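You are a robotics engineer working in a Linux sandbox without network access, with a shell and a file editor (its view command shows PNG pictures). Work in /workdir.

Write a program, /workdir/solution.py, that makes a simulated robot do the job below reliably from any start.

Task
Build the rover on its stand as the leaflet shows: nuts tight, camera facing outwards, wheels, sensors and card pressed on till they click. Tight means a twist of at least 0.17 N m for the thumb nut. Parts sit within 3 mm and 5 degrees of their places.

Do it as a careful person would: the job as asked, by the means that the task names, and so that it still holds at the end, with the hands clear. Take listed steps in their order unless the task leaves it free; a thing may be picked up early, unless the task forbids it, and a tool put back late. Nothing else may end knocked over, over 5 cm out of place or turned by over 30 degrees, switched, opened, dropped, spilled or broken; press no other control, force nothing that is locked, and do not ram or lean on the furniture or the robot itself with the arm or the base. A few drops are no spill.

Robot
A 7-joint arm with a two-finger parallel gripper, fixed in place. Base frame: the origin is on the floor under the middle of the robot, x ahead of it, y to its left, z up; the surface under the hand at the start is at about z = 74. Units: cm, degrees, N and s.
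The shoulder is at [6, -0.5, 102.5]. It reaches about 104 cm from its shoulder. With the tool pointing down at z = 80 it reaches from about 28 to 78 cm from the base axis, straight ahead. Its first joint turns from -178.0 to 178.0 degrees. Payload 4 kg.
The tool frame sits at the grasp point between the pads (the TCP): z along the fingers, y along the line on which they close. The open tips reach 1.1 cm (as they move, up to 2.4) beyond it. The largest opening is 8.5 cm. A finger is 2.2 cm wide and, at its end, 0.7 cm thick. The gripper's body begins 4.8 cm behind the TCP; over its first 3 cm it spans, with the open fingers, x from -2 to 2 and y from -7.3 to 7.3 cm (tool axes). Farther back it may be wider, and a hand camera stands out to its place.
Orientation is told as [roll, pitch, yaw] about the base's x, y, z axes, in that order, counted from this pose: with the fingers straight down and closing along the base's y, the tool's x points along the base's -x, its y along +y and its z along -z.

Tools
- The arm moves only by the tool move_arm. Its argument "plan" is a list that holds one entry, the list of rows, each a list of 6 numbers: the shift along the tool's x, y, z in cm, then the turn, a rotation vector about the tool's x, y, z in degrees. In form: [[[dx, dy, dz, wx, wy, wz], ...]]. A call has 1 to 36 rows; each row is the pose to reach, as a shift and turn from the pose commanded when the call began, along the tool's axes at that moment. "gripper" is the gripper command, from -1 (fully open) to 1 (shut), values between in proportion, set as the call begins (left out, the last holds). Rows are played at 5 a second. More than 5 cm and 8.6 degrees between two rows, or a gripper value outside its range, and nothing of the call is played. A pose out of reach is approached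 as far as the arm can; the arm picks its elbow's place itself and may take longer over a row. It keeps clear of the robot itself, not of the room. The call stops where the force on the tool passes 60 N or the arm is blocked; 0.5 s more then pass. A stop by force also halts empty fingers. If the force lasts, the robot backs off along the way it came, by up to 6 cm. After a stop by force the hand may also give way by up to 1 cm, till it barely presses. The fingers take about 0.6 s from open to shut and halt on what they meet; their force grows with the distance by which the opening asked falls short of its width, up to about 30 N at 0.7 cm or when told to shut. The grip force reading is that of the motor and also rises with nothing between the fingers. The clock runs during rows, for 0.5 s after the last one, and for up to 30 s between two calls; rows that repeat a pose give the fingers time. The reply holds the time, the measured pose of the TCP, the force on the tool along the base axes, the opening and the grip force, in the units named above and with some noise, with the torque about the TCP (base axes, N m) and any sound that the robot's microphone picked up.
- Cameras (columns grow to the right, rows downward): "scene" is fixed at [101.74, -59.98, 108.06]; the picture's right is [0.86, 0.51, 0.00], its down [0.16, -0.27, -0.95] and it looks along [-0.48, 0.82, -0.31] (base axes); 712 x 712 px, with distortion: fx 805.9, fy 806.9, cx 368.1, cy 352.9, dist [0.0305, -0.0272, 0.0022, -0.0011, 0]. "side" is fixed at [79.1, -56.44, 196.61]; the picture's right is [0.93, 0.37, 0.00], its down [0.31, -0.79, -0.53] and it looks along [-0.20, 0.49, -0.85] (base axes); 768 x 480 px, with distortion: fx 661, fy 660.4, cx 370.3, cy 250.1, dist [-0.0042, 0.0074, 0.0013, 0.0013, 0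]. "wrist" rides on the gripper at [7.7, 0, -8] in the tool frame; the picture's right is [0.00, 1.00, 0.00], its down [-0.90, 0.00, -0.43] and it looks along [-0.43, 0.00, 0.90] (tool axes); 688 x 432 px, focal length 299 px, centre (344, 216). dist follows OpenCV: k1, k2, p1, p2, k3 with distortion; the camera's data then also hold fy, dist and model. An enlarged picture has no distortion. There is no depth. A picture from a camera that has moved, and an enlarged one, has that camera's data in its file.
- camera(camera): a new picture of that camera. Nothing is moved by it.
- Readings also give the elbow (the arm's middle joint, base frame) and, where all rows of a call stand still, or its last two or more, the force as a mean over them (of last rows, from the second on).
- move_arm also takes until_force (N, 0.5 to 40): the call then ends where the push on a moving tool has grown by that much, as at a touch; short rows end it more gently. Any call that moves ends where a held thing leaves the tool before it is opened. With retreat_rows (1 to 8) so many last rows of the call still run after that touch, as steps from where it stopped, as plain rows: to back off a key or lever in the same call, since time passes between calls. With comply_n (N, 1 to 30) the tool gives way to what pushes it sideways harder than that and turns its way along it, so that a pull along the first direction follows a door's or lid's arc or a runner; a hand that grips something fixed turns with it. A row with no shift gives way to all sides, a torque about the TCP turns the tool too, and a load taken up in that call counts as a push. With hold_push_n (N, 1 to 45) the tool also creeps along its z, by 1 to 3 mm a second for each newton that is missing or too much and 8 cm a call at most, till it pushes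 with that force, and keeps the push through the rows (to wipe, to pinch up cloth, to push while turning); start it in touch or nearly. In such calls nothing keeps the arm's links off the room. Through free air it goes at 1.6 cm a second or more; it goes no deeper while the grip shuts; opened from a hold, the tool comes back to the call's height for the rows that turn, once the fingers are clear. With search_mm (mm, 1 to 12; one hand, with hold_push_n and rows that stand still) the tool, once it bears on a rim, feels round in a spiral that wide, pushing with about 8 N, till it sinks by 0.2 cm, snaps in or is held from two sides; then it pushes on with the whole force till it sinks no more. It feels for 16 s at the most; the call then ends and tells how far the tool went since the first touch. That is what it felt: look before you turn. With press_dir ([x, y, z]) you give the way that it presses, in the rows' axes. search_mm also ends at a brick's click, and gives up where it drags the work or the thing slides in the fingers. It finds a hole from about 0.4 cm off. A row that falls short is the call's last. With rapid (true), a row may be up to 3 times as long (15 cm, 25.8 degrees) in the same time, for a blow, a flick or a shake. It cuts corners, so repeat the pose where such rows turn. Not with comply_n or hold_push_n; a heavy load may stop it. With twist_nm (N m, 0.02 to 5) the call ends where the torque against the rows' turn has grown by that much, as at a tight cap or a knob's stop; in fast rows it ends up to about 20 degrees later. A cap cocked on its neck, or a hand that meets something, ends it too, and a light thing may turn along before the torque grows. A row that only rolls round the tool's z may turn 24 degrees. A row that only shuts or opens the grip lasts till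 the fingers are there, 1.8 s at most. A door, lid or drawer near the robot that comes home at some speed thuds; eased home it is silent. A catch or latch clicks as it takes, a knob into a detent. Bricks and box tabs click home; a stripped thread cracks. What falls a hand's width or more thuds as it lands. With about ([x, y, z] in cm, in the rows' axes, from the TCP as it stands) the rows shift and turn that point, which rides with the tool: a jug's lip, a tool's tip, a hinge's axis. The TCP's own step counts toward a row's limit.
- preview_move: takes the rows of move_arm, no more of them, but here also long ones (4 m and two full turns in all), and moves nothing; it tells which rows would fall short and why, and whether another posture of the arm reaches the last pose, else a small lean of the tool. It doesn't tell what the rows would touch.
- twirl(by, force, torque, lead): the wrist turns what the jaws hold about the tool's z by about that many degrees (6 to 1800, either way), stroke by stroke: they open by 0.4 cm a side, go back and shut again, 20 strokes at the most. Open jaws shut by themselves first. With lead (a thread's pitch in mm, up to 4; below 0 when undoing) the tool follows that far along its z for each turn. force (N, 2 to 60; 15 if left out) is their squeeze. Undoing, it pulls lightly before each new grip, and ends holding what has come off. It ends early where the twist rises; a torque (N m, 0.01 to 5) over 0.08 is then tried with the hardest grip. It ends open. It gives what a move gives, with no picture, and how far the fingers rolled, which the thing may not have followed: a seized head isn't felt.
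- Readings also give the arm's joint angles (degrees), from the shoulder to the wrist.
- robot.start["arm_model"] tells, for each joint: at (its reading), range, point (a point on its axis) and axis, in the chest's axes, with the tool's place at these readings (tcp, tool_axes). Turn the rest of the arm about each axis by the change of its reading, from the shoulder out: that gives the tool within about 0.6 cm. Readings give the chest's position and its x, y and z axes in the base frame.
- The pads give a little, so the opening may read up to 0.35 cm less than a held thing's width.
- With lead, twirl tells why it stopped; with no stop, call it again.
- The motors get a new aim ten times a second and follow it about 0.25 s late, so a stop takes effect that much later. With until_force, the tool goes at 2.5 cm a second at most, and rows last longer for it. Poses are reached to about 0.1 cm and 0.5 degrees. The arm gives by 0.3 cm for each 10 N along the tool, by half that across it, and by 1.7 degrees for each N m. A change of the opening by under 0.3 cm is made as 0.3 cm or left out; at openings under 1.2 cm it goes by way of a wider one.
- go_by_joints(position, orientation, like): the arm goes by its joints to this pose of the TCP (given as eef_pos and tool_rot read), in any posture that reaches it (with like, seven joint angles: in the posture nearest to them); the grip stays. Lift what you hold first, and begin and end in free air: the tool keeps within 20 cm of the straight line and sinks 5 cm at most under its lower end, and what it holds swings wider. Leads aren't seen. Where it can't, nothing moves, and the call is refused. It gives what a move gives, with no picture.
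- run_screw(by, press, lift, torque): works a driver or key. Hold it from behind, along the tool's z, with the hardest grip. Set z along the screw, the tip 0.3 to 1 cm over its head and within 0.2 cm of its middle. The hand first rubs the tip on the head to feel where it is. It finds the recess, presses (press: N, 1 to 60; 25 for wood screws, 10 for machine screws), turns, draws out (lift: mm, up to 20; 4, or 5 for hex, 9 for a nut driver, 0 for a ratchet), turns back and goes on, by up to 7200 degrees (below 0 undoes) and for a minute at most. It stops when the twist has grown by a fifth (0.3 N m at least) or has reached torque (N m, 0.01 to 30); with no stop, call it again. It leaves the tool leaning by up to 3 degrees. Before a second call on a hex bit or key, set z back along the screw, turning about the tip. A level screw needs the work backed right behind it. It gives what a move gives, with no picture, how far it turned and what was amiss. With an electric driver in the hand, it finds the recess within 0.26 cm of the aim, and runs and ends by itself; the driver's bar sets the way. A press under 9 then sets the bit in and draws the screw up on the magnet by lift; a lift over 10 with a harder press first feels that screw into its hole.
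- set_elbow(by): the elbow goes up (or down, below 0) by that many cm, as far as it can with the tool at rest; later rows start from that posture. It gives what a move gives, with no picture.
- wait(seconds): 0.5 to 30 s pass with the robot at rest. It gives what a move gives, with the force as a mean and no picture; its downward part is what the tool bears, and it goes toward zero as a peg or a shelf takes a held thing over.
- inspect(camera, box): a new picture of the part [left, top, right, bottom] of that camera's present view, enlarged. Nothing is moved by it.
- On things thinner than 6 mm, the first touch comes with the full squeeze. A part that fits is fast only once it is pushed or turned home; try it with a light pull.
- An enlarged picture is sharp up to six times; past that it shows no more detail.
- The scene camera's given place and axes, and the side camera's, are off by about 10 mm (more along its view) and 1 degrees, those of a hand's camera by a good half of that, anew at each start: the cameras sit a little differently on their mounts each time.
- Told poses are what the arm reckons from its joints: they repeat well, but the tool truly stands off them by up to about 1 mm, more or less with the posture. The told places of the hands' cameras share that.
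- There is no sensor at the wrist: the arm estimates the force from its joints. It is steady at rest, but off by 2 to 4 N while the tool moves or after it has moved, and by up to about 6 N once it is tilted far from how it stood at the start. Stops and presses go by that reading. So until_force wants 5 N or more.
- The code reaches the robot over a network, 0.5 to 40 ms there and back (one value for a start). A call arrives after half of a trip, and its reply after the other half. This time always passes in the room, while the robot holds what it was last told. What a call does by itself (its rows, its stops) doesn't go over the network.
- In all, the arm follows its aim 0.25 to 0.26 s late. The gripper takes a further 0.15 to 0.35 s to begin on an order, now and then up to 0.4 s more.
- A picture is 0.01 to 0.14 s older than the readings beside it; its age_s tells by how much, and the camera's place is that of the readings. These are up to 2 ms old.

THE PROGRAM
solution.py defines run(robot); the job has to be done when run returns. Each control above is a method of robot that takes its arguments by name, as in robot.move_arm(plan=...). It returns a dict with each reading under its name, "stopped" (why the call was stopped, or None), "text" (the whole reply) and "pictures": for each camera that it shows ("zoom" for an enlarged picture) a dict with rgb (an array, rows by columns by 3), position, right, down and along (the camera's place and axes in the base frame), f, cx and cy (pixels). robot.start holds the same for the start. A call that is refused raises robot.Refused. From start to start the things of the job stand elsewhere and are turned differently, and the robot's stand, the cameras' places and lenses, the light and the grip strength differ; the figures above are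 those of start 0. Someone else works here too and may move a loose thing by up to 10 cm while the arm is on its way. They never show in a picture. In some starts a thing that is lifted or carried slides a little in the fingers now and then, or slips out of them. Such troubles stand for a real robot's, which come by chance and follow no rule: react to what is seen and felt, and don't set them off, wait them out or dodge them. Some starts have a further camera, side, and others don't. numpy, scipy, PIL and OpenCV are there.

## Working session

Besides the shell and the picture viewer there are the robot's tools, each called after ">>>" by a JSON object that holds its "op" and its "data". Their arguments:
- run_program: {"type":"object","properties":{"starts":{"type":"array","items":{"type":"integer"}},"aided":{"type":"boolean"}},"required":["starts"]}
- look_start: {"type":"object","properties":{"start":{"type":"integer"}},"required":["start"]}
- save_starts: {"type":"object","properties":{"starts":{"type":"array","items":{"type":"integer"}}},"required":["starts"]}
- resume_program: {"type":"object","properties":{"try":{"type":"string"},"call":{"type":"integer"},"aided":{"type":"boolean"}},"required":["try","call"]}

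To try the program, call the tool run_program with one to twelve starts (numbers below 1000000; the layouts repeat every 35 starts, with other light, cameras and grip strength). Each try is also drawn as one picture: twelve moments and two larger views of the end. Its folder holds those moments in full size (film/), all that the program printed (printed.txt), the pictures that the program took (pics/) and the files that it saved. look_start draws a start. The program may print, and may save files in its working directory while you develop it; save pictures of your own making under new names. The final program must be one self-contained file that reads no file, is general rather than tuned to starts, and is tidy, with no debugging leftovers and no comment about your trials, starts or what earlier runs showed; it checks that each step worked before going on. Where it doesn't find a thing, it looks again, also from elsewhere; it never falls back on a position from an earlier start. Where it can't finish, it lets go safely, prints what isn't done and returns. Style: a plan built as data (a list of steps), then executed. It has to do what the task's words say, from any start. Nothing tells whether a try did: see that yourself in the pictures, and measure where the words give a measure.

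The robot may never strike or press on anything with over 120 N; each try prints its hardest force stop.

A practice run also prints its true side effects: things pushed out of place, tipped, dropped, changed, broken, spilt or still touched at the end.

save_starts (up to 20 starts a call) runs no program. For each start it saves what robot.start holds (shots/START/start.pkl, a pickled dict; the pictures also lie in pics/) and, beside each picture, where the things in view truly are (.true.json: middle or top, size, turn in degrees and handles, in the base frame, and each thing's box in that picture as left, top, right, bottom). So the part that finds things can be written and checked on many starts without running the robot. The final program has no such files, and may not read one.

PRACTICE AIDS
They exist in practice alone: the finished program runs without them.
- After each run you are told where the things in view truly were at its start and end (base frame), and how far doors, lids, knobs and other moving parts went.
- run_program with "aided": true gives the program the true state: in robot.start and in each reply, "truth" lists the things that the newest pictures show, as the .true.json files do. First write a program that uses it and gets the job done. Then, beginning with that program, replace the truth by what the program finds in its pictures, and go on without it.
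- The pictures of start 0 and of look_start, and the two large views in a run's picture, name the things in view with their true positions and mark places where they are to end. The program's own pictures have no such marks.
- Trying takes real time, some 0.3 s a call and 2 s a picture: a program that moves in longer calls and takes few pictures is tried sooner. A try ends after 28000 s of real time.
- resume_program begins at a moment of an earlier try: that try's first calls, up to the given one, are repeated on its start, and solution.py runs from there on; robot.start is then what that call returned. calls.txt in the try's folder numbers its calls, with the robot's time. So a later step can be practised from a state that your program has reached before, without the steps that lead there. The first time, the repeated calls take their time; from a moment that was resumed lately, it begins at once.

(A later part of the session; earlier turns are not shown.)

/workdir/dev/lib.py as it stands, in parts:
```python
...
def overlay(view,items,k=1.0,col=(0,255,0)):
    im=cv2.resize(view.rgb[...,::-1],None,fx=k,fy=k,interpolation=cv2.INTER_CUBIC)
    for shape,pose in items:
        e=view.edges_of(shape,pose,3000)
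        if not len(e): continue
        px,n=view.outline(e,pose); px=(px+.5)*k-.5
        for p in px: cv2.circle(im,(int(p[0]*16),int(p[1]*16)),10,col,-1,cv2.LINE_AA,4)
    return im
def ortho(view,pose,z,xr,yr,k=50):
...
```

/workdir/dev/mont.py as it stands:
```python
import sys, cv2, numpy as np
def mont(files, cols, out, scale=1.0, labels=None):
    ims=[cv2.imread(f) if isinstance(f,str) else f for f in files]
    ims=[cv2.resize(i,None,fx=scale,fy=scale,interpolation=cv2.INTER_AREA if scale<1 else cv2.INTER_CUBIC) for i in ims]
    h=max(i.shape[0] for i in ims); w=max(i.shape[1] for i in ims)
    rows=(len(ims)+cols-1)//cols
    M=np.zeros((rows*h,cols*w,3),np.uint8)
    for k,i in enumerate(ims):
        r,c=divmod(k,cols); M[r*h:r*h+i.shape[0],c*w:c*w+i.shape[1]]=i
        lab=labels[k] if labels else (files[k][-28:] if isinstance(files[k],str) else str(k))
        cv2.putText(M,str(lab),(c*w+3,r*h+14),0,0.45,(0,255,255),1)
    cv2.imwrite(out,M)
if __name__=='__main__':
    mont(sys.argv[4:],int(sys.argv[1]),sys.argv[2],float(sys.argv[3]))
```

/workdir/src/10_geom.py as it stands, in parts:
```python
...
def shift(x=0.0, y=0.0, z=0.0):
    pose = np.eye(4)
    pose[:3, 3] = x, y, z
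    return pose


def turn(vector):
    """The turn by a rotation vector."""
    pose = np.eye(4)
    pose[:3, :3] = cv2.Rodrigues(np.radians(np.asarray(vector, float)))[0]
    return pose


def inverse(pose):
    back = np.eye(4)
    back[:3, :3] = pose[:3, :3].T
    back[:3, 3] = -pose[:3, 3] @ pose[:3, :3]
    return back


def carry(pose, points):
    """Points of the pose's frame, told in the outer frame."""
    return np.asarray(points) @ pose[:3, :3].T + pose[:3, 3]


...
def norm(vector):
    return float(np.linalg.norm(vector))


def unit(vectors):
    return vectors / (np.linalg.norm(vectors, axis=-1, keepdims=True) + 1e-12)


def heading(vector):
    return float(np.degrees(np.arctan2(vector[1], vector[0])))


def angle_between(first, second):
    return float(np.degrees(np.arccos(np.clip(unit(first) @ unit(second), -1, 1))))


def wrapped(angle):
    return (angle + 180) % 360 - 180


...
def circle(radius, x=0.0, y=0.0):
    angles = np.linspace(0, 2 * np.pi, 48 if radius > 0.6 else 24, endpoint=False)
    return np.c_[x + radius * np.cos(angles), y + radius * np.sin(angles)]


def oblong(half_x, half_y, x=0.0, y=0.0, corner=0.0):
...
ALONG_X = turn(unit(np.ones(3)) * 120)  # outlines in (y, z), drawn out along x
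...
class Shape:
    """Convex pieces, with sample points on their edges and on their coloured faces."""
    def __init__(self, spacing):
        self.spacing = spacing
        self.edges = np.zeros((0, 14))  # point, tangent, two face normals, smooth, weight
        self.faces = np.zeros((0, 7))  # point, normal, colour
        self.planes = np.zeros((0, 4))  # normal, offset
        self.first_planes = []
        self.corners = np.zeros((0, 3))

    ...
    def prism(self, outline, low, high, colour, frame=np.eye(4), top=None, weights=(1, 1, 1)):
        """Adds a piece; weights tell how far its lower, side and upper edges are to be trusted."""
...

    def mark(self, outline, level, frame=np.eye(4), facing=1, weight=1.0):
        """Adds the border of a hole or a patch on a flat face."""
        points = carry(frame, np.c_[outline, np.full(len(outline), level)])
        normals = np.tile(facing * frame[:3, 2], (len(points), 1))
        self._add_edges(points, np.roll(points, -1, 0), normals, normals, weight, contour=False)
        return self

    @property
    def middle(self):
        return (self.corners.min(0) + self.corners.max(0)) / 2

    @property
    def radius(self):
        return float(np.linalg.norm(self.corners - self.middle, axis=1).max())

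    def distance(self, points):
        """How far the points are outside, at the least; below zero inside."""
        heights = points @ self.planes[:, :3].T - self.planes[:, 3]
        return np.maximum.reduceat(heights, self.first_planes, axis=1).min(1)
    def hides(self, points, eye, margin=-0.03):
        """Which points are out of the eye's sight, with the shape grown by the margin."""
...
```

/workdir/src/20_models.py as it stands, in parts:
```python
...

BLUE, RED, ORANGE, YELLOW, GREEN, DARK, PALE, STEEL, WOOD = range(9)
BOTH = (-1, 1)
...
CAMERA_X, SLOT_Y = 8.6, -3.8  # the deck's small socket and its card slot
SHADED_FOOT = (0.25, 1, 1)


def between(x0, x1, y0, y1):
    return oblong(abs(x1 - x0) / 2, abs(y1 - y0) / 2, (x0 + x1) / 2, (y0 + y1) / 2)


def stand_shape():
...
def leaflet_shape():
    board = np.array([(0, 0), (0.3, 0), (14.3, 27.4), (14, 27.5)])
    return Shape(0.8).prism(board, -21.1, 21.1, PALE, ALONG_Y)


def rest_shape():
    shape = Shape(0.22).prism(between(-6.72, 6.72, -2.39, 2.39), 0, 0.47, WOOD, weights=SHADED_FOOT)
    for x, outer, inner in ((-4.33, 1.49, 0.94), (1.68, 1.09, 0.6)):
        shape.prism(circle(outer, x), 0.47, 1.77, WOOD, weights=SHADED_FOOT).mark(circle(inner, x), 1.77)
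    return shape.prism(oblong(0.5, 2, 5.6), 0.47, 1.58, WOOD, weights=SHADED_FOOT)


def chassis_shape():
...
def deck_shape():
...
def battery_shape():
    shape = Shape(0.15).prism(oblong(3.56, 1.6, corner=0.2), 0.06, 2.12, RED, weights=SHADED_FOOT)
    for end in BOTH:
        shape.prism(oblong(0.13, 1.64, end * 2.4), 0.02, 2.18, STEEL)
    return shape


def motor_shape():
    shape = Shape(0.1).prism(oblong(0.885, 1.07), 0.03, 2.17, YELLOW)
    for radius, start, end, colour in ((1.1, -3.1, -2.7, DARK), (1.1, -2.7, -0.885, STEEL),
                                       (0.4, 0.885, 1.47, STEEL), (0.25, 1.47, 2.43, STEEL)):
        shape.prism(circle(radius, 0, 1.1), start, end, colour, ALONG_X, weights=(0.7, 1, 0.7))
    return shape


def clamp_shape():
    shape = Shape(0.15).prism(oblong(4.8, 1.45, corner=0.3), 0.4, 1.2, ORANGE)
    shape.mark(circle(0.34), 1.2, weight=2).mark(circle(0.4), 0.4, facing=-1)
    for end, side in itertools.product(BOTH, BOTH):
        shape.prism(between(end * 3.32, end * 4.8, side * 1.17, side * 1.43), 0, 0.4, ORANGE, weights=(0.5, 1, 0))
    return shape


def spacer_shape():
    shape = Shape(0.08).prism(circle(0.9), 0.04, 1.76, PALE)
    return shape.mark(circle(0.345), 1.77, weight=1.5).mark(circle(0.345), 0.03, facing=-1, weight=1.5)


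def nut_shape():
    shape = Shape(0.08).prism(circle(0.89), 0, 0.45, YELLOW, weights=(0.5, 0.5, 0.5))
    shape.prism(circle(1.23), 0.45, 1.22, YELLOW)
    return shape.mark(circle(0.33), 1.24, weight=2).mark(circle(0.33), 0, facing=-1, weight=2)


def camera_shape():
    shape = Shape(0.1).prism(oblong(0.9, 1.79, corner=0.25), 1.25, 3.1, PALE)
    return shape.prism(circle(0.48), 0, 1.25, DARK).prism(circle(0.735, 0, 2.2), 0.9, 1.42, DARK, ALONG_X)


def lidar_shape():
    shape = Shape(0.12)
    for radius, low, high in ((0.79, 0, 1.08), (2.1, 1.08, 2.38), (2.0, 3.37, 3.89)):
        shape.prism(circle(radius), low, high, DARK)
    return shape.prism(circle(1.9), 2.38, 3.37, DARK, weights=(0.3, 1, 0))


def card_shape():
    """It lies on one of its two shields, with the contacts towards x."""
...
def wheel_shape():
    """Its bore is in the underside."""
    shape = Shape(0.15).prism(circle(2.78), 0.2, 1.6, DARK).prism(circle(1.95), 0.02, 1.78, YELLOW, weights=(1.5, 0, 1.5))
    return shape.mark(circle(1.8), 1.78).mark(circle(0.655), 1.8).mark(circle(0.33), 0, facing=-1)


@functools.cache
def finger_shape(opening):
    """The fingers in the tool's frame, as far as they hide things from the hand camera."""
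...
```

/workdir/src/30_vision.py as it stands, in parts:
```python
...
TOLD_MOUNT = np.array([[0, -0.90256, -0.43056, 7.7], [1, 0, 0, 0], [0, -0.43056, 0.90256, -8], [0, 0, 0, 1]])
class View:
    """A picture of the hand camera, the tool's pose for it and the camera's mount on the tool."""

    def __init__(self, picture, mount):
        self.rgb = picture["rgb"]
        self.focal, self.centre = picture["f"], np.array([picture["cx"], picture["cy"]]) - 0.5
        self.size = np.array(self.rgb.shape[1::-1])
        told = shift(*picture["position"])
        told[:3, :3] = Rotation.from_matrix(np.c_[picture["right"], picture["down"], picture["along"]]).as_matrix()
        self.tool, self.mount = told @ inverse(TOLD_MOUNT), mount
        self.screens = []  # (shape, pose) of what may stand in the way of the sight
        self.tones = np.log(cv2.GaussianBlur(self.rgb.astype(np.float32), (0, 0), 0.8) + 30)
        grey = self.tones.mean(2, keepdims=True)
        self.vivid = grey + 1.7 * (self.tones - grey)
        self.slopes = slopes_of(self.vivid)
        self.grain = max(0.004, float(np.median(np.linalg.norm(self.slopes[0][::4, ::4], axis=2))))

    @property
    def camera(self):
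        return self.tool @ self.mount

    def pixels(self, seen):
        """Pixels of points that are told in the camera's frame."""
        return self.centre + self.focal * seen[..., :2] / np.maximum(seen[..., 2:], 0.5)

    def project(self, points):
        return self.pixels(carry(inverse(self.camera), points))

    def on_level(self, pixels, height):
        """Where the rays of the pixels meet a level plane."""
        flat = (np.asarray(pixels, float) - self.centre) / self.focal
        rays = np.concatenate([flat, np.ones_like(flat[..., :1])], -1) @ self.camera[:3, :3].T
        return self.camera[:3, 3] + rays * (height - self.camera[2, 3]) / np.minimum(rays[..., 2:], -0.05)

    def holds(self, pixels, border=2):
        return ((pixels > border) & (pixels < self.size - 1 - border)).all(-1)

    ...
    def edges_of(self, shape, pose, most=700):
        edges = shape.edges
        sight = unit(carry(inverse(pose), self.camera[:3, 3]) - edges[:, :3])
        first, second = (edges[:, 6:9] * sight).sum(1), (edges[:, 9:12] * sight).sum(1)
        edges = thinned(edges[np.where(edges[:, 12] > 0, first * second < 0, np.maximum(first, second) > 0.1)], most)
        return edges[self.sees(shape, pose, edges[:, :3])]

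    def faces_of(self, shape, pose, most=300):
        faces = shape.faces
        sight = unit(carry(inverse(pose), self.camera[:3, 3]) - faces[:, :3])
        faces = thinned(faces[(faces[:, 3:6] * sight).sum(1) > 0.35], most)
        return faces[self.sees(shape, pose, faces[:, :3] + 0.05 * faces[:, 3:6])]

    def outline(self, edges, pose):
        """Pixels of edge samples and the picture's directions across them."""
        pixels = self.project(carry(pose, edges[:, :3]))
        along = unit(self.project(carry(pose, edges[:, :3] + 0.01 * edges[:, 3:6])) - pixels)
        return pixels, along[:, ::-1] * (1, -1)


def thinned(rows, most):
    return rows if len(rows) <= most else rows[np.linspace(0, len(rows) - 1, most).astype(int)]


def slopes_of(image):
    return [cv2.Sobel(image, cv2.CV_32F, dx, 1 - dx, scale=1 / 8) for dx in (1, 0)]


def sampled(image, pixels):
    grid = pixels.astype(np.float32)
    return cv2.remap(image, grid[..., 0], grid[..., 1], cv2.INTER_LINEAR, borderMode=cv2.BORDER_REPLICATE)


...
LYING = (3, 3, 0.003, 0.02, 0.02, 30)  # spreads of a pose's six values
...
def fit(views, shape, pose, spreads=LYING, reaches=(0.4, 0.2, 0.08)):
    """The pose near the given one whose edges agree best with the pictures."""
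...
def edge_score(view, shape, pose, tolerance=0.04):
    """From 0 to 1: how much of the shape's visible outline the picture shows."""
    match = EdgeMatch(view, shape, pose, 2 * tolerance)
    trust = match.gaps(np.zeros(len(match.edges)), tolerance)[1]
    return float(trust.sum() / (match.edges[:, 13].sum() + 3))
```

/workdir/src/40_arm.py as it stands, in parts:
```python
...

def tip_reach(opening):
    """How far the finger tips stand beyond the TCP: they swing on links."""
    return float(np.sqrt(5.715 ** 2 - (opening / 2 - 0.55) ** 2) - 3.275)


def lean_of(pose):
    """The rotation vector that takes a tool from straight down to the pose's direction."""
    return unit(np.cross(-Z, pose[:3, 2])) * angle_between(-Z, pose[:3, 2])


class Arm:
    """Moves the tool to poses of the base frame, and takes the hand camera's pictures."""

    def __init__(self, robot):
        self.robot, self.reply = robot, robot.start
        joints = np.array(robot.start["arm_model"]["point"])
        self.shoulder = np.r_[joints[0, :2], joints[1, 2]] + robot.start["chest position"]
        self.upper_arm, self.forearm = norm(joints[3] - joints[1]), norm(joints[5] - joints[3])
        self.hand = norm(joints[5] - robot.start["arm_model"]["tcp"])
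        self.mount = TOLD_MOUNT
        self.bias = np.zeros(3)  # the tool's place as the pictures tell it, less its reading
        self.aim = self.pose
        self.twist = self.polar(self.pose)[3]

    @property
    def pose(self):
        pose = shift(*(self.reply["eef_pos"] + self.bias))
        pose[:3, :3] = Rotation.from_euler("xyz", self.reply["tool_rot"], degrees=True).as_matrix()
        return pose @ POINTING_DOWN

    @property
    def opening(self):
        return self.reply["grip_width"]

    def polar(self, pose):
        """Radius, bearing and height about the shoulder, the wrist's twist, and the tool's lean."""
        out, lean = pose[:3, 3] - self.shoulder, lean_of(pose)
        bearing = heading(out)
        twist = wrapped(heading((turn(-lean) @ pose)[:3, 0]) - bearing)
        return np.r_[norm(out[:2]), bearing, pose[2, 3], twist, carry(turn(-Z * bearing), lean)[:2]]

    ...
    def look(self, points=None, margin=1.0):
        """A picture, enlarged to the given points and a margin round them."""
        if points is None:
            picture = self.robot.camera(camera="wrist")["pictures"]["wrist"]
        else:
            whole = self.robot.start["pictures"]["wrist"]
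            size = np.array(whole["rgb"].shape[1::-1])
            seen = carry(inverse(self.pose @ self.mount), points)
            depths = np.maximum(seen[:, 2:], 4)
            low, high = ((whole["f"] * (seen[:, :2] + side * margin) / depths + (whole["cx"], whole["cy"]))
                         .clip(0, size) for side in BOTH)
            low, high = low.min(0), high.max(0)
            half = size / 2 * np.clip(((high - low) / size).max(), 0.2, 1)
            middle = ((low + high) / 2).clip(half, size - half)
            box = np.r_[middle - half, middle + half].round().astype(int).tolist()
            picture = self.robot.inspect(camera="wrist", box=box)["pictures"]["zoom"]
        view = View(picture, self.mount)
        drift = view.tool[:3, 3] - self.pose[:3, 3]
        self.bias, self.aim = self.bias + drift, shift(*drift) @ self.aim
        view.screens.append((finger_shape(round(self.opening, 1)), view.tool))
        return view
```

View /tmp/a.png

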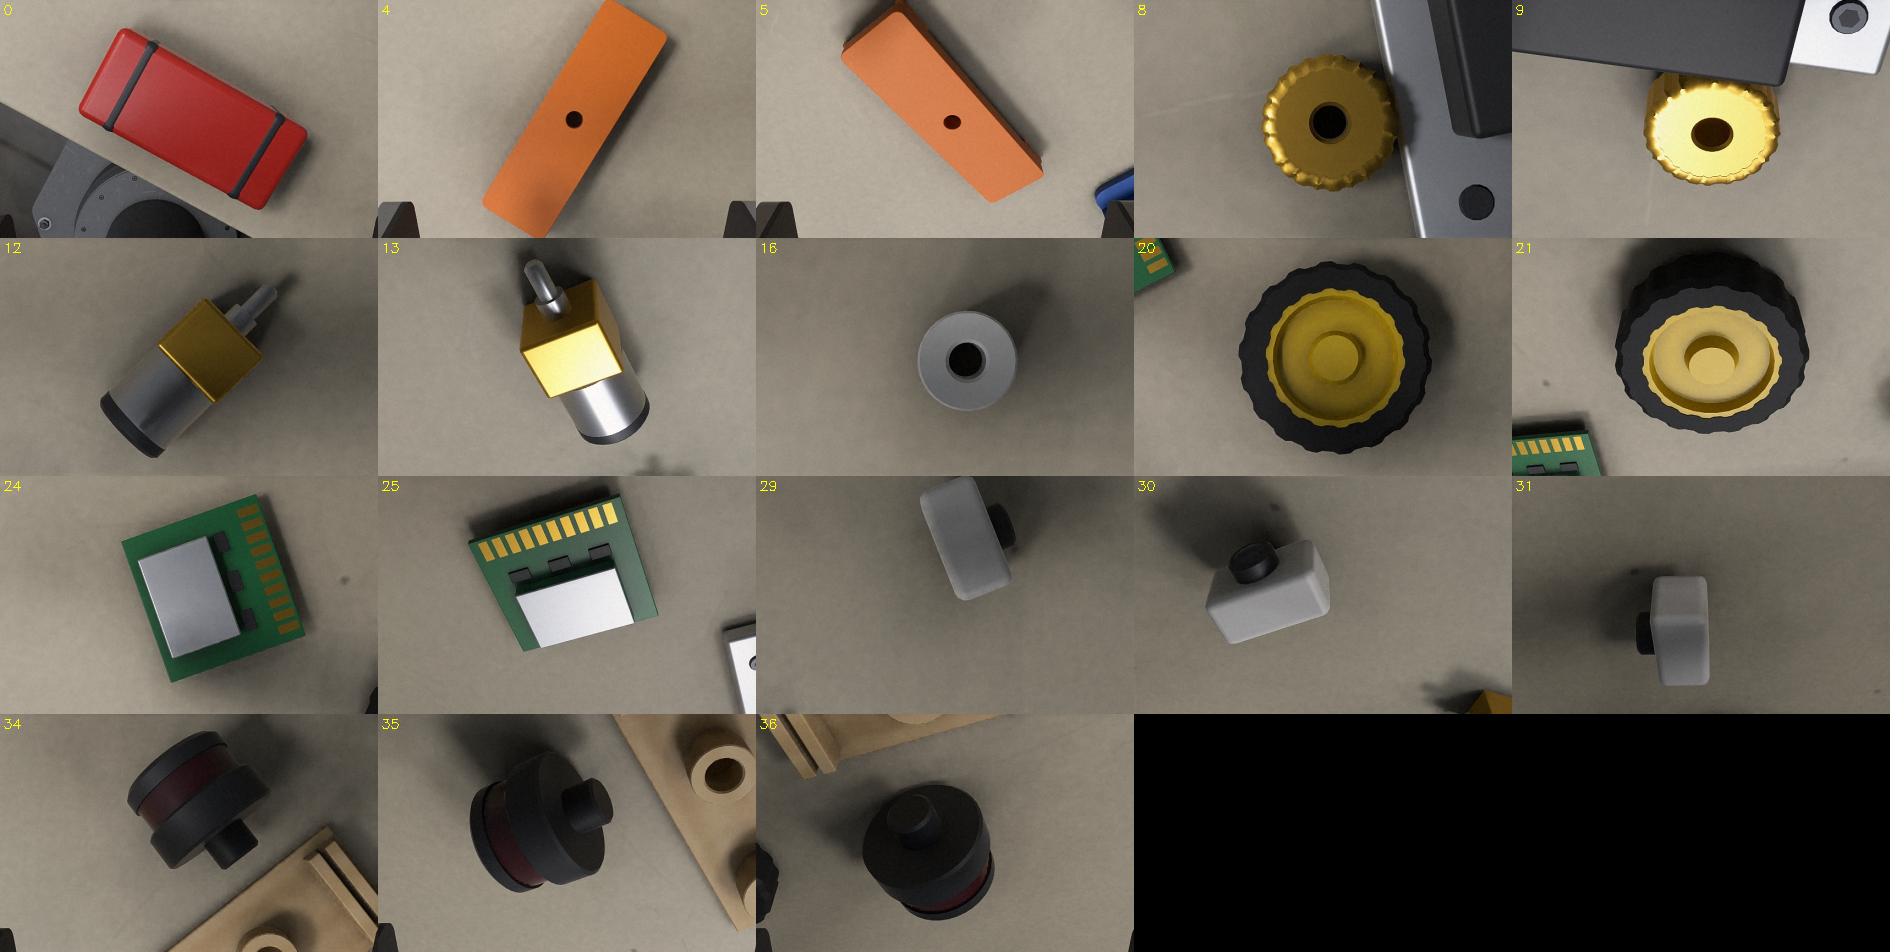

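```bash
cd /workdir && python - <<'E'
s=open('src/20_models.py').read()
i=s.index('@functools.cache\ndef finger_shape')
s=s[:i]+'''def tip_reach(opening):
    """How far the finger tips stand beyond the TCP: they swing on links."""
    return float(np.sqrt(5.715 ** 2 - (opening / 2 - 0.55) ** 2) - 3.275)


@functools.cache
def hand_shape(opening, whole=True):
    """The hand in the tool's frame; if not whole, only what stands in its own camera's sight."""
    shape, inner, tip = Shape(4), opening / 2, tip_reach(opening)
    links = np.array([(inner, tip - 3.8), (inner + 1.4, tip - 3.8), (inner + 3.1, tip - 4.7),
                      (6.1 + 0.3 * inner, -6), (6.1 + 0.17 * inner, -9.5), (-0.1, -9.5)])
    for side in (np.eye(4), turn(Z * 180)):
        shape.prism(between(-PAD, PAD, inner, inner + 0.75), tip - 3.8, tip, DARK, side)
        shape.prism(between(-1.4, 1.4, inner + 0.3, inner + 3.1), tip - 4.9, tip - 0.55, DARK, side,
                    top=between(-0.8, 0.8, inner + 0.3, inner + 1.33))
        shape.prism(links, -2, 2, DARK, side @ ALONG_X)
    shape.prism(oblong(3.8, 4), -9, -6.5, DARK, top=oblong(2, 4))
    if whole:
        shape.prism(between(-5.6, 9.9, -1.8, 1.8), -13, -7.4, DARK).prism(between(0, 7.9, -5, 5), -16.5, -13, DARK)
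        shape.prism(circle(4)[::4], -13, -9, DARK).prism(circle(5)[::4], -36, -13, DARK)
    return shape


def spins(count):
    return [turn(Z * 360 * k / count) for k in range(count)]


def flips(height):
    return [np.eye(4), shift(z=height) @ turn(X * 180)]


@dataclass
class Grip:
    tool: np.ndarray  # the tool's pose in the part's frame
    width: float


def grips(point, closing, width, down=-Z, leans=(0, 15, 30, 45)):
    """Grips on the line through the point, leaning about the closing axis, with the pads reaching down to it."""
    upright, found = np.eye(4), []
    upright[:3] = np.c_[np.cross(closing, down), closing, down, point]
    for lean, flip in itertools.product(sorted({side * lean for lean in leans for side in BOTH}), spins(2)):
        pivot = PAD * (np.cos(np.radians(lean)) + abs(np.sin(np.radians(lean))))
        found.append(Grip(upright @ shift(z=-pivot) @ turn(Y * lean) @ shift(z=PAD - tip_reach(width)) @ flip, width))
    return found


@dataclass(eq=False)
class Kind:
    name: str
    shape: Shape
    colour: int  # the colour to look for first
    count: int = 1
    symmetries: list = field(default_factory=lambda: spins(1))
    ups: tuple = (Z,)  # its directions that may point up when it rests; the usual one first
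    grips: list = field(default_factory=list)

    def resting(self, up):
        """Its pose on a level surface, with its middle over the origin."""
        pose = turn((unit(np.cross(up, Z)) if abs(up[2]) < 1 else X) * angle_between(up, Z))
        return shift(*-carry(pose, self.shape.middle)[:2], -carry(pose, self.shape.corners)[:, 2].min()) @ pose


STEEP = (0, 30, 45, 55)
STAND = Kind("stand", stand_shape(), DARK, 1, spins(2))
LEAFLET = Kind("leaflet", leaflet_shape(), PALE)
REST = Kind("wooden rest", rest_shape(), WOOD)
CHASSIS = Kind("chassis", chassis_shape(), BLUE, 1, spins(2), (Z,), grips((0, 0, 0.6), Y, 8.0, leans=(0, 15)))
DECK = Kind("deck", deck_shape(), PALE, 1, spins(1), (Z,),
            [grip for yaw in (-50, 0, 50, 90)
             for grip in grips((0, 0, 0.55), turn(Z * yaw)[:3, 1], 2.96, leans=(0, 15, 30, 45))])
BATTERY = Kind("battery", battery_shape(), RED, 1, [a @ b for a in spins(2) for b in flips(2.2)], (Z, Y),
               grips((0, 0, 1.35), X, 7.2) + grips((0, 0, 1.1), Y, 3.3) + grips((0, -0.8, 1.1), X, 7.2, -Y))
MOTOR = Kind("motor", motor_shape(), YELLOW, 4, spins(1), (Z, X),
             grips((-0.3, 0, 1.15), Y, 2.2) + grips((-0.9, 0, 1.6), Y, 2.2, -X))
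CLAMP = Kind("clamp", clamp_shape(), ORANGE, 2, spins(2), (Z, -Z, Y),
             grips((0, 0, 0.25), Y, 2.9) + grips((0, 0, 1.05), Y, 2.9, Z) + grips((0, 0.2, 0.8), Z, 0.8, -Y))
SPACER = Kind("spacer", spacer_shape(), PALE, 2, [a @ b for a in spins(24) for b in flips(1.8)], (Z, X),
              grips((0, 0, 0.45), Y, 1.8) + grips((-0.72, 0, 1.45), Y, 1.8, -X, STEEP))
NUT = Kind("thumb nut", nut_shape(), YELLOW, 2, spins(24), (Z, -Z, X),
           grips((0, 0, 0.3), Y, 2.5) + grips((0, 0, 0.72), Y, 2.5, leans=(0,))
           + grips((0, 0, 1.1), Y, 2.5, Z, STEEP) + grips((-1, 0, 1), Y, 2.5, -X, STEEP))
CAMERA = Kind("camera", camera_shape(), PALE, 1, spins(1), (Z, X, -X, Y, -Y, -Z),
              grips((0, 0, 1.55), Y, 3.6) + grips((0, 0, 2.9), Y, 3.6, Z, STEEP)
              + [grip for side in BOTH for grip in grips((0.7 * side, 0, 2.2), Y, 3.6, side * X, STEEP)
                 + grips((0, -0.8 * side, 2.2), X, 1.8, side * Y, STEEP)])
LIDAR = Kind("lidar", lidar_shape(), DARK, 1, spins(24), (Z, unit(X - 0.1 * Z), -Z),
             grips((0, 0, 1.3), Y, 4.2) + grips((-1.2, 0, 2.2), Y, 4.2, -X, STEEP) + grips((0, 0, 3), Y, 4.2, Z, STEEP))
CARD = Kind("card", card_shape(), GREEN, 1, flips(1.08), (Z,), grips((-0.9, 0, 0.12), Y, 4.4, leans=STEEP))
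WHEEL = Kind("wheel", wheel_shape(), YELLOW, 4, spins(24), (Z, -Z, X),
             grips((0, 0, 0.2), Y, 5.6, leans=STEEP) + grips((0, 0, 1.6), Y, 5.6, Z, STEEP)
             + grips((-1.3, 0, 1.6), Y, 5.6, -X, STEEP))
KINDS = [LEAFLET, STAND, CHASSIS, DECK, CLAMP, BATTERY, WHEEL, REST, CARD, MOTOR, LIDAR, NUT, CAMERA, SPACER]


@dataclass(eq=False)
class Thing:
    kind: Kind
    pose: np.ndarray
    fitted: bool = False

    @property
    def shape(self):
        return self.kind.shape

    @property
    def middle(self):
        return carry(self.pose, self.shape.middle)

    @property
    def corners(self):
        return carry(self.pose, self.shape.corners)

    def distance(self, points):
        return self.shape.distance(carry(inverse(self.pose), points))
'''
s=s.replace('BLUE, RED, ORANGE, YELLOW, GREEN, DARK, PALE, STEEL, WOOD = range(9)','BLUE, RED, ORANGE, YELLOW, GREEN, DARK, PALE, STEEL, WOOD, TABLE = range(10)')
s=s.replace('SHADED_FOOT = (0.25, 1, 1)','SHADED_FOOT = (0.25, 1, 1)\nPAD = 1.1  # half of a finger\'s width')
open('src/20_models.py','w').write(s)
s=open('src/40_arm.py').read()
i=s.index('def tip_reach'); j=s.index('def lean_of')
s=s[:i]+s[j:]
s=s.replace('finger_shape(round(self.opening, 1))','hand_shape(round(self.opening, 1), whole=False)')
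s=s.replace('view = View(picture, self.mount)','view = View(picture, self.mount, self.cast)')
s=s.replace('self.mount = TOLD_MOUNT\n','self.mount, self.cast = TOLD_MOUNT, None\n')
open('src/40_arm.py','w').write(s)
s=open('src/10_geom.py').read()
s=s.replace('''    @property
    def middle(self):
        return (self.corners''','''    @functools.cached_property
    def middle(self):
        return (self.corners''').replace('''    @property
    def radius(self):
        return float(np.linalg.norm(self.corners - self.middle, axis=1).max())
''','''    @functools.cached_property
    def radius(self):
        return float(np.linalg.norm(self.corners - self.middle, axis=1).max())

    @functools.cached_property
    def cloud(self):
        """Points spread over its surface."""
        points = np.vstack([self.corners, self.edges[:, :3], self.faces[:, :3]])
        return points[np.unique(np.round(points / 0.45), axis=0, return_index=True)[1]]
''')
open('src/10_geom.py','w').write(s)
s=open('src/30_vision.py').read()
s=s.replace('def __init__(self, picture, mount):','def __init__(self, picture, mount, cast=None):')
s=s.replace('''        self.tones = np.log(cv2.GaussianBlur(self.rgb.astype(np.float32), (0, 0), 0.8) + 30)
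        grey = self.tones.mean(2, keepdims=True)
        self.vivid = grey + 1.7 * (self.tones - grey)
        self.slopes = slopes_of(self.vivid)
        self.grain = max(0.004, float(np.median(np.linalg.norm(self.slopes[0][::4, ::4], axis=2))))
''','''        self.smooth = cv2.GaussianBlur(self.rgb.astype(np.float32), (0, 0), 0.8)
        tones = np.log(self.smooth + 30)
        vivid = 1.7 * tones - 0.7 * tones.mean(2, keepdims=True)
        self.slopes = [cv2.Sobel(vivid, cv2.CV_32F, dx, 1 - dx, scale=1 / 8) for dx in (1, 0)]
        self.grain = max(0.004, float(np.median(np.linalg.norm(self.slopes[0][::4, ::4], axis=2))))
        self.cast = cast or self.table_hue()

    def hues(self):
        """Warmth, greenness and brightness of each pixel."""
        red, green, blue = cv2.split(np.log(self.smooth + 8))
        return red - blue, green - (red + blue) / 2, np.maximum(np.maximum(red, green), blue)

    def table_hue(self):
        """Warmth and greenness of the beige table, by which all colours are judged."""
        warm, green, bright = self.hues()
        beige = (warm > 0.1) & (warm < 0.4) & (abs(green - 0.045) < 0.04) & (bright > np.median(bright) - 0.3)
        return (float(np.median(warm[beige])), float(np.median(green[beige]))) if beige.any() else (0.2, 0.04)

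    @functools.cached_property
    def colours(self):
        """For each of the kit's colours, the pixels that may have it."""
        warm, green, bright = self.hues()
        warm, green, bright = warm - self.cast[0], green - self.cast[1], bright - np.percentile(bright, 80)
        grey = (warm > -0.4) & (warm < -0.06) & (abs(green + 0.03) < 0.07)
        dark = (bright < -0.6) & (abs(warm + 0.1) < 0.5) & (green < 0.12)
        return np.stack([
            warm < -0.38,
            (green < -0.13) & (warm > 0.1),
            (warm > 0.5) & (green > -0.1) & (green < 0.17 * warm),
            (warm > 0.15) & (green > 0.1) & (green > 0.19 * warm) & (green < 0.8 * warm),
            (green > 0.1) & (green > warm + 0.1),
            dark,
            grey & (bright > -0.85),
            grey | dark,
            (warm > 0.1) & (warm < 0.65) & (abs(green) < 0.2 * warm),
            (abs(warm) < 0.075) & (abs(green) < 0.04) & (bright > -0.75),
        ]).astype(np.float32)

    @functools.cached_property
    def ridges(self):
        """For eight directions across an edge, how clearly each pixel lies on such an edge."""
        by_x, by_y = self.slopes
        xx, xy, yy = (by_x * by_x).sum(2), (by_x * by_y).sum(2), (by_y * by_y).sum(2)
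        angles = np.arange(8, dtype=np.float32) * np.float32(np.pi / 8)
        steep = np.sqrt(np.abs([xx * c * c + 2 * xy * c * s + yy * s * s for c, s in zip(np.cos(angles), np.sin(angles))]))
        clear = np.maximum(steep - 1.5 * np.roll(steep, 4, 0) - self.grain, 0)
        return clear / (clear + 4 * self.grain + 0.016)
''')
i=s.index('def slopes_of'); j=s.index('def sampled')
s=s[:i]+s[j:]
open('src/30_vision.py','w').write(s)
E
cat > src/35_search.py <<'E'

# ---------------------------------------------------------------- finding things

def looked_up(maps, which, pixels):
    columns, rows = np.moveaxis(np.rint(pixels).astype(int), -1, 0)
    return maps[which, rows.clip(0, maps.shape[1] - 1), columns.clip(0, maps.shape[2] - 1)]


def colour_score(view, shape, pose):
    """From 0 to 1: how far the shape's visible faces have their colours in the picture."""
    faces = view.faces_of(shape, pose)
    colours = faces[:, 6].astype(int)
    weights = np.bincount(colours)[colours] ** -0.5
    return float(weights @ looked_up(view.colours, colours, view.project(carry(pose, faces[:, :3]))) / (weights.sum() + 0.1))


def shown(view, thing):
    """The share of the thing that lies within the picture."""
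    return float(view.holds(view.project(carry(thing.pose, thinned(thing.shape.cloud, 100)))).mean())


def likeness(views, thing):
    """From 0 to 1: how much the pictures look like the thing."""
    shares = np.array([shown(view, thing) for view in views]) ** 2
    scores = [edge_score(view, thing.shape, thing.pose) * colour_score(view, thing.shape, thing.pose) if share else 0
              for view, share in zip(views, shares)]
    return float(shares @ scores / (shares.sum() + 0.01))


def seeds(view, kind, level):
    """Places over the level where the picture has much of the kind's colour."""
    height = level + 1.3 * min(kind.shape.middle[2], 2)
    scale = view.focal / norm(view.on_level(view.size / 2, height) - view.camera[:3, 3])
    mask = cv2.resize(view.colours[kind.colour], None, fx=0.25, fy=0.25, interpolation=cv2.INTER_AREA)
    radius = kind.shape.radius * scale / 4
    mask = cv2.GaussianBlur(mask, (0, 0), 0.25 * radius, borderType=cv2.BORDER_CONSTANT)
    for _ in range(150):
        _, most, _, pixel = cv2.minMaxLoc(mask)
        if most < 0.15:
            return
        cv2.circle(mask, pixel, int(0.9 * radius) + 1, 0, -1)
        yield view.on_level(4 * np.array(pixel) + 1.5, height)


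def matches_near(view, kind, up, spot, level, most=3):
    """The likeliest resting poses round a spot, by trying a grid of places and turns."""
    shape, pitch = kind.shape, kind.shape.radius / 9
    grid = np.c_[np.mgrid[-6:7, -6:7].reshape(2, -1).T * pitch, np.zeros(169)] @ view.camera[:3, :3]
    ridges = view.widened_ridges(round(0.6 * pitch * view.focal / norm(spot - view.camera[:3, 3])))
    repeats = sum(np.allclose(symmetry[:3, :3] @ up, up) for symmetry in kind.symmetries)
    found = []
    for yaw in range(0, 360 // repeats, 15 if repeats > 4 else 10):
        pose = shift(*spot[:2], level) @ turn(Z * yaw) @ kind.resting(up)
        edges, faces = view.edges_of(shape, pose, 160), view.faces_of(shape, pose, 90)
        if len(edges) < 10 or len(faces) < 3:
            continue
        across, seen = view.outline(edges, pose)[1], inverse(view.camera) @ pose
        ways = np.rint(np.arctan2(across[:, 1], across[:, 0]) * 8 / np.pi).astype(int) % 8
        by_edges = looked_up(ridges, ways, view.pixels(carry(seen, edges[:, :3]) + grid[:, None]))
        by_colour = looked_up(view.colours, faces[:, 6].astype(int), view.pixels(carry(seen, faces[:, :3]) + grid[:, None]))
        scores = by_edges @ edges[:, 13] / edges[:, 13].sum() * by_colour.mean(1)
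        found.append((scores.max(), yaw, shift(*view.camera[:3, :3] @ grid[scores.argmax()]) @ pose))
    chosen = []
    for score, yaw, pose in sorted(found, key=lambda entry: -entry[0]):
        if score > 0.2 and all(abs(wrapped((yaw - other) * repeats)) > 25 * repeats for other, _ in chosen):
            chosen.append((yaw, pose))
    reaches = np.geomspace(1.5 * pitch, max(0.15, 0.2 * pitch), 3)
    return [Thing(kind, fit([view], shape, pose, LYING, reaches)) for _, pose in chosen[:most]]


def clashes(thing, others):
    """Whether the thing would share its room with one of the others."""
    points = carry(thing.pose, thinned(thing.shape.cloud, 150))
    return any(norm(thing.middle - other.middle) < thing.shape.radius + other.shape.radius
               and np.mean([other.distance(points - Z * drop) < 0.15 for drop in (0, 0.5, 1, 2)], 1).max() > 0.25
               for other in others)


def search(views, kind, count, level, known, allowed, ups, least=0.3):
    """Up to count things of a kind, at allowed places and apart from the known things; the likeliest first."""
    scored = []
    for view in views:
        for spot in seeds(view, kind, level):
            sure = [thing for score, thing in scored if score > 0.55]
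            if not allowed(spot) or any(
                    thing.shape.hides(*carry(inverse(thing.pose), [[spot], [view.camera[:3, 3]]]), margin=0.2)[0]
                    for thing in known + sure):
                continue
            for thing in (thing for up in ups for thing in matches_near(view, kind, up, spot, level)):
                if likeness([view], thing) > 0.7 * least:
                    others = [other for other in views if other is view or shown(other, thing) > 0.7]
                    scored.append((np.mean([likeness([other], Thing(kind, fit([other], kind.shape, thing.pose)))
                                            for other in others]) * max(shown(other, thing) for other in others) ** 0.3,
                                   thing))
    found = []
    for score, thing in sorted(scored, key=lambda entry: -entry[0]):
        if score > least and len(found) < count and allowed(thing.middle) and not clashes(thing, known + found):
            thing.score = score
            found.append(thing)
    return found

E
python - <<'E'
s=open('/workdir/src/30_vision.py').read()
s=s.replace('''        return clear / (clear + 4 * self.grain + 0.016)
''','''        return clear / (clear + 4 * self.grain + 0.016)

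    @functools.lru_cache(maxsize=6)
    def widened_ridges(self, radius):
        square = np.ones((2 * radius + 1,) * 2, np.uint8)
        return np.stack([cv2.blur(cv2.dilate(ridge, square), (radius | 1,) * 2) for ridge in self.ridges])
''')
open('/workdir/src/30_vision.py','w').write(s)
E
cd dev && cat > d1.py <<'E'
from lib import *
ims=[]
for n in (35,36,37,38):
    log=pickle.load(open(f'../runs/007_start{n}/log.pkl','rb'))
    w=View(log[0][1],TOLD_MOUNT); w.screens.append((hand_shape(8.5,False),w.tool)); print(w.cast)
    known=[]
    for kind in (LEAFLET,STAND):
        t=time.time(); f=search([w],kind,3,74,known,lambda p:25<norm(p[:2])<110,kind.ups,0.1); print(kind.name,[(round(x.score,2),x.pose[:2,3].round(1),round(heading(x.pose[:3,0]))) for x in f],round(time.time()-t,1))
        known+=f[:1]
    ims.append(overlay(w,[(t.shape,t.pose) for t in known],1.2))
mont(ims,2,'/tmp/a.png')
E
time python d1.py
```

```text
(0.26601195335388184, 0.0483098030090332)
leaflet [(np.float64(0.23), array([47.1, 89.3]), -135), (np.float64(0.21), array([22.4, 84.8]), 134), (np.float64(0.11), array([81.9, 54.2]), 165)] 0.7
stand [(np.float64(0.78), array([46.5, 21.8]), 45), (np.float64(0.49), array([ 59.8, -25.2]), 135), (np.float64(0.34), array([19.9, 37.8]), -178)] 3.2
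(0.17237639427185059, 0.0345611572265625)
leaflet [(np.float64(0.55), array([67.1, 48.3]), 46), (np.float64(0.4), array([ 97.4, -11.8]), 134), (np.float64(0.34), array([ 98.7, -10.2]), -46)] 0.8
stand [(np.float64(0.75), array([47.3, 30.2]), 45), (np.float64(0.34), array([19.7, 45. ]), 167), (np.float64(0.29), array([ 50.4, -14.1]), 44)] 3.2
(0.23248720169067383, 0.05788135528564453)
leaflet [(np.float64(0.26), array([21.3, 33.9]), -135)] 0.6
stand [(np.float64(0.64), array([53.6, 30.1]), 45), (np.float64(0.6), array([43.3, -4.9]), 55), (np.float64(0.44), array([ 9.8, 47.2]), 3)] 3.6
(0.2673914432525635, 0.05977964401245117)
leaflet [(np.float64(0.27), array([33.8, 19.5]), -135), (np.float64(0.2), array([35. , 99.8]), 135), (np.float64(0.2), array([10.8, 21.2]), 52)] 0.8
stand [(np.float64(0.57), array([53.3, 28.9]), 45), (np.float64(0.29), array([ 54.1, -13.6]), 45), (np.float64(0.26), array([11.4, 81.3]), 45)] 2.5
real	0m16.633s
user	0m16.187s
sys	0m0.238s
```

View /tmp/a.png

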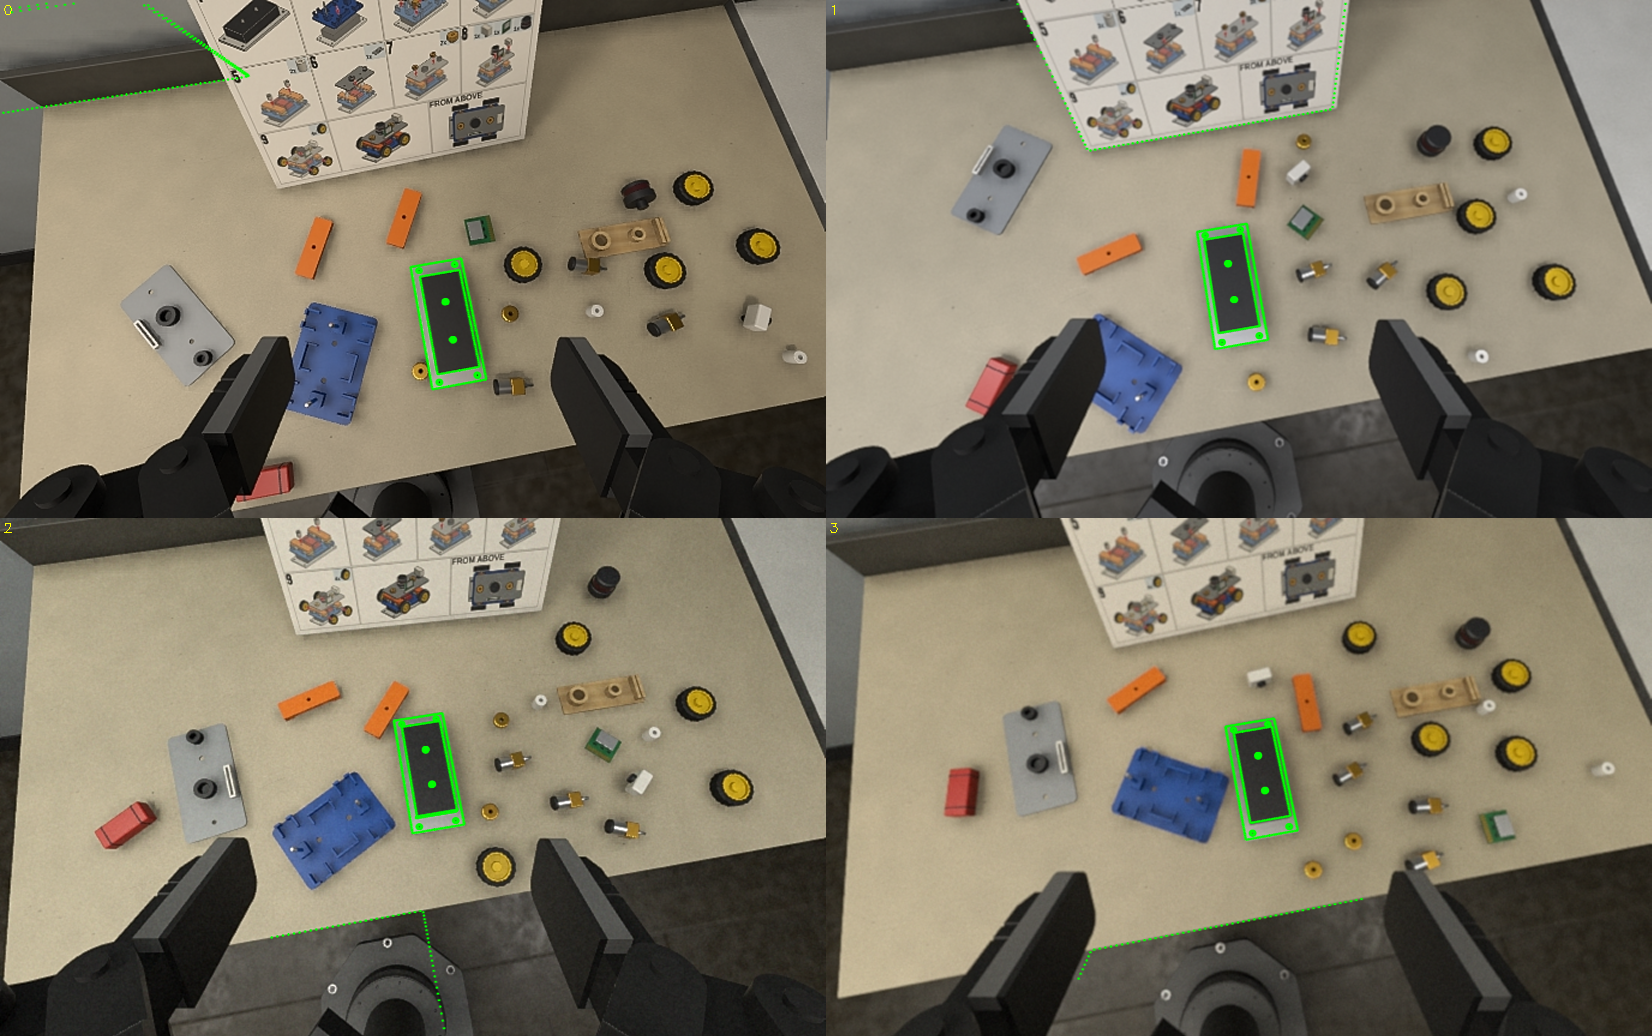

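```bash
cd /workdir/dev && cat >> lib.py <<'E'
def painted(v):
    cols={TABLE:(90,140,90),DARK:(40,40,40),WOOD:(60,110,160),PALE:(255,255,255),BLUE:(255,0,0),RED:(0,0,255),ORANGE:(0,128,255),YELLOW:(0,255,255),GREEN:(0,255,0)}
    im=np.zeros_like(v.rgb); im[:]=(200,0,200)
    for c,b in cols.items(): im[v.colours[c]>0]=b
    return im
E
cat > d2.py <<'E'
from lib import *
ims=[]
for n in (35,37,38):
    log=pickle.load(open(f'../runs/007_start{n}/log.pkl','rb'))
    w=View(log[0][1],TOLD_MOUNT)
    ims+=[painted(w)]+[painted(View(log[i][1],TOLD_MOUNT,w.cast)) for i in (1,2,3)]
log=pickle.load(open(f'../runs/007_start36/log.pkl','rb')); vs=[View(log[i][1],TOLD_MOUNT) for i in (0,1,7)]
p=fit(vs,LEAFLET.shape,shift(67.1,48.3,74)@turn(Z*46),LYING,(1.5,1,.5))
F=p@turn(Y*-63.02)@turn(Z*-90)
ims+=[ortho(v,F,0,(-23,23),(-2,27),15) for v in vs]
mont(ims,4,'/tmp/a.png',0.68)
E
time python d2.py
```

```text
real	0m1.555s
user	0m1.567s
sys	0m0.198s
```

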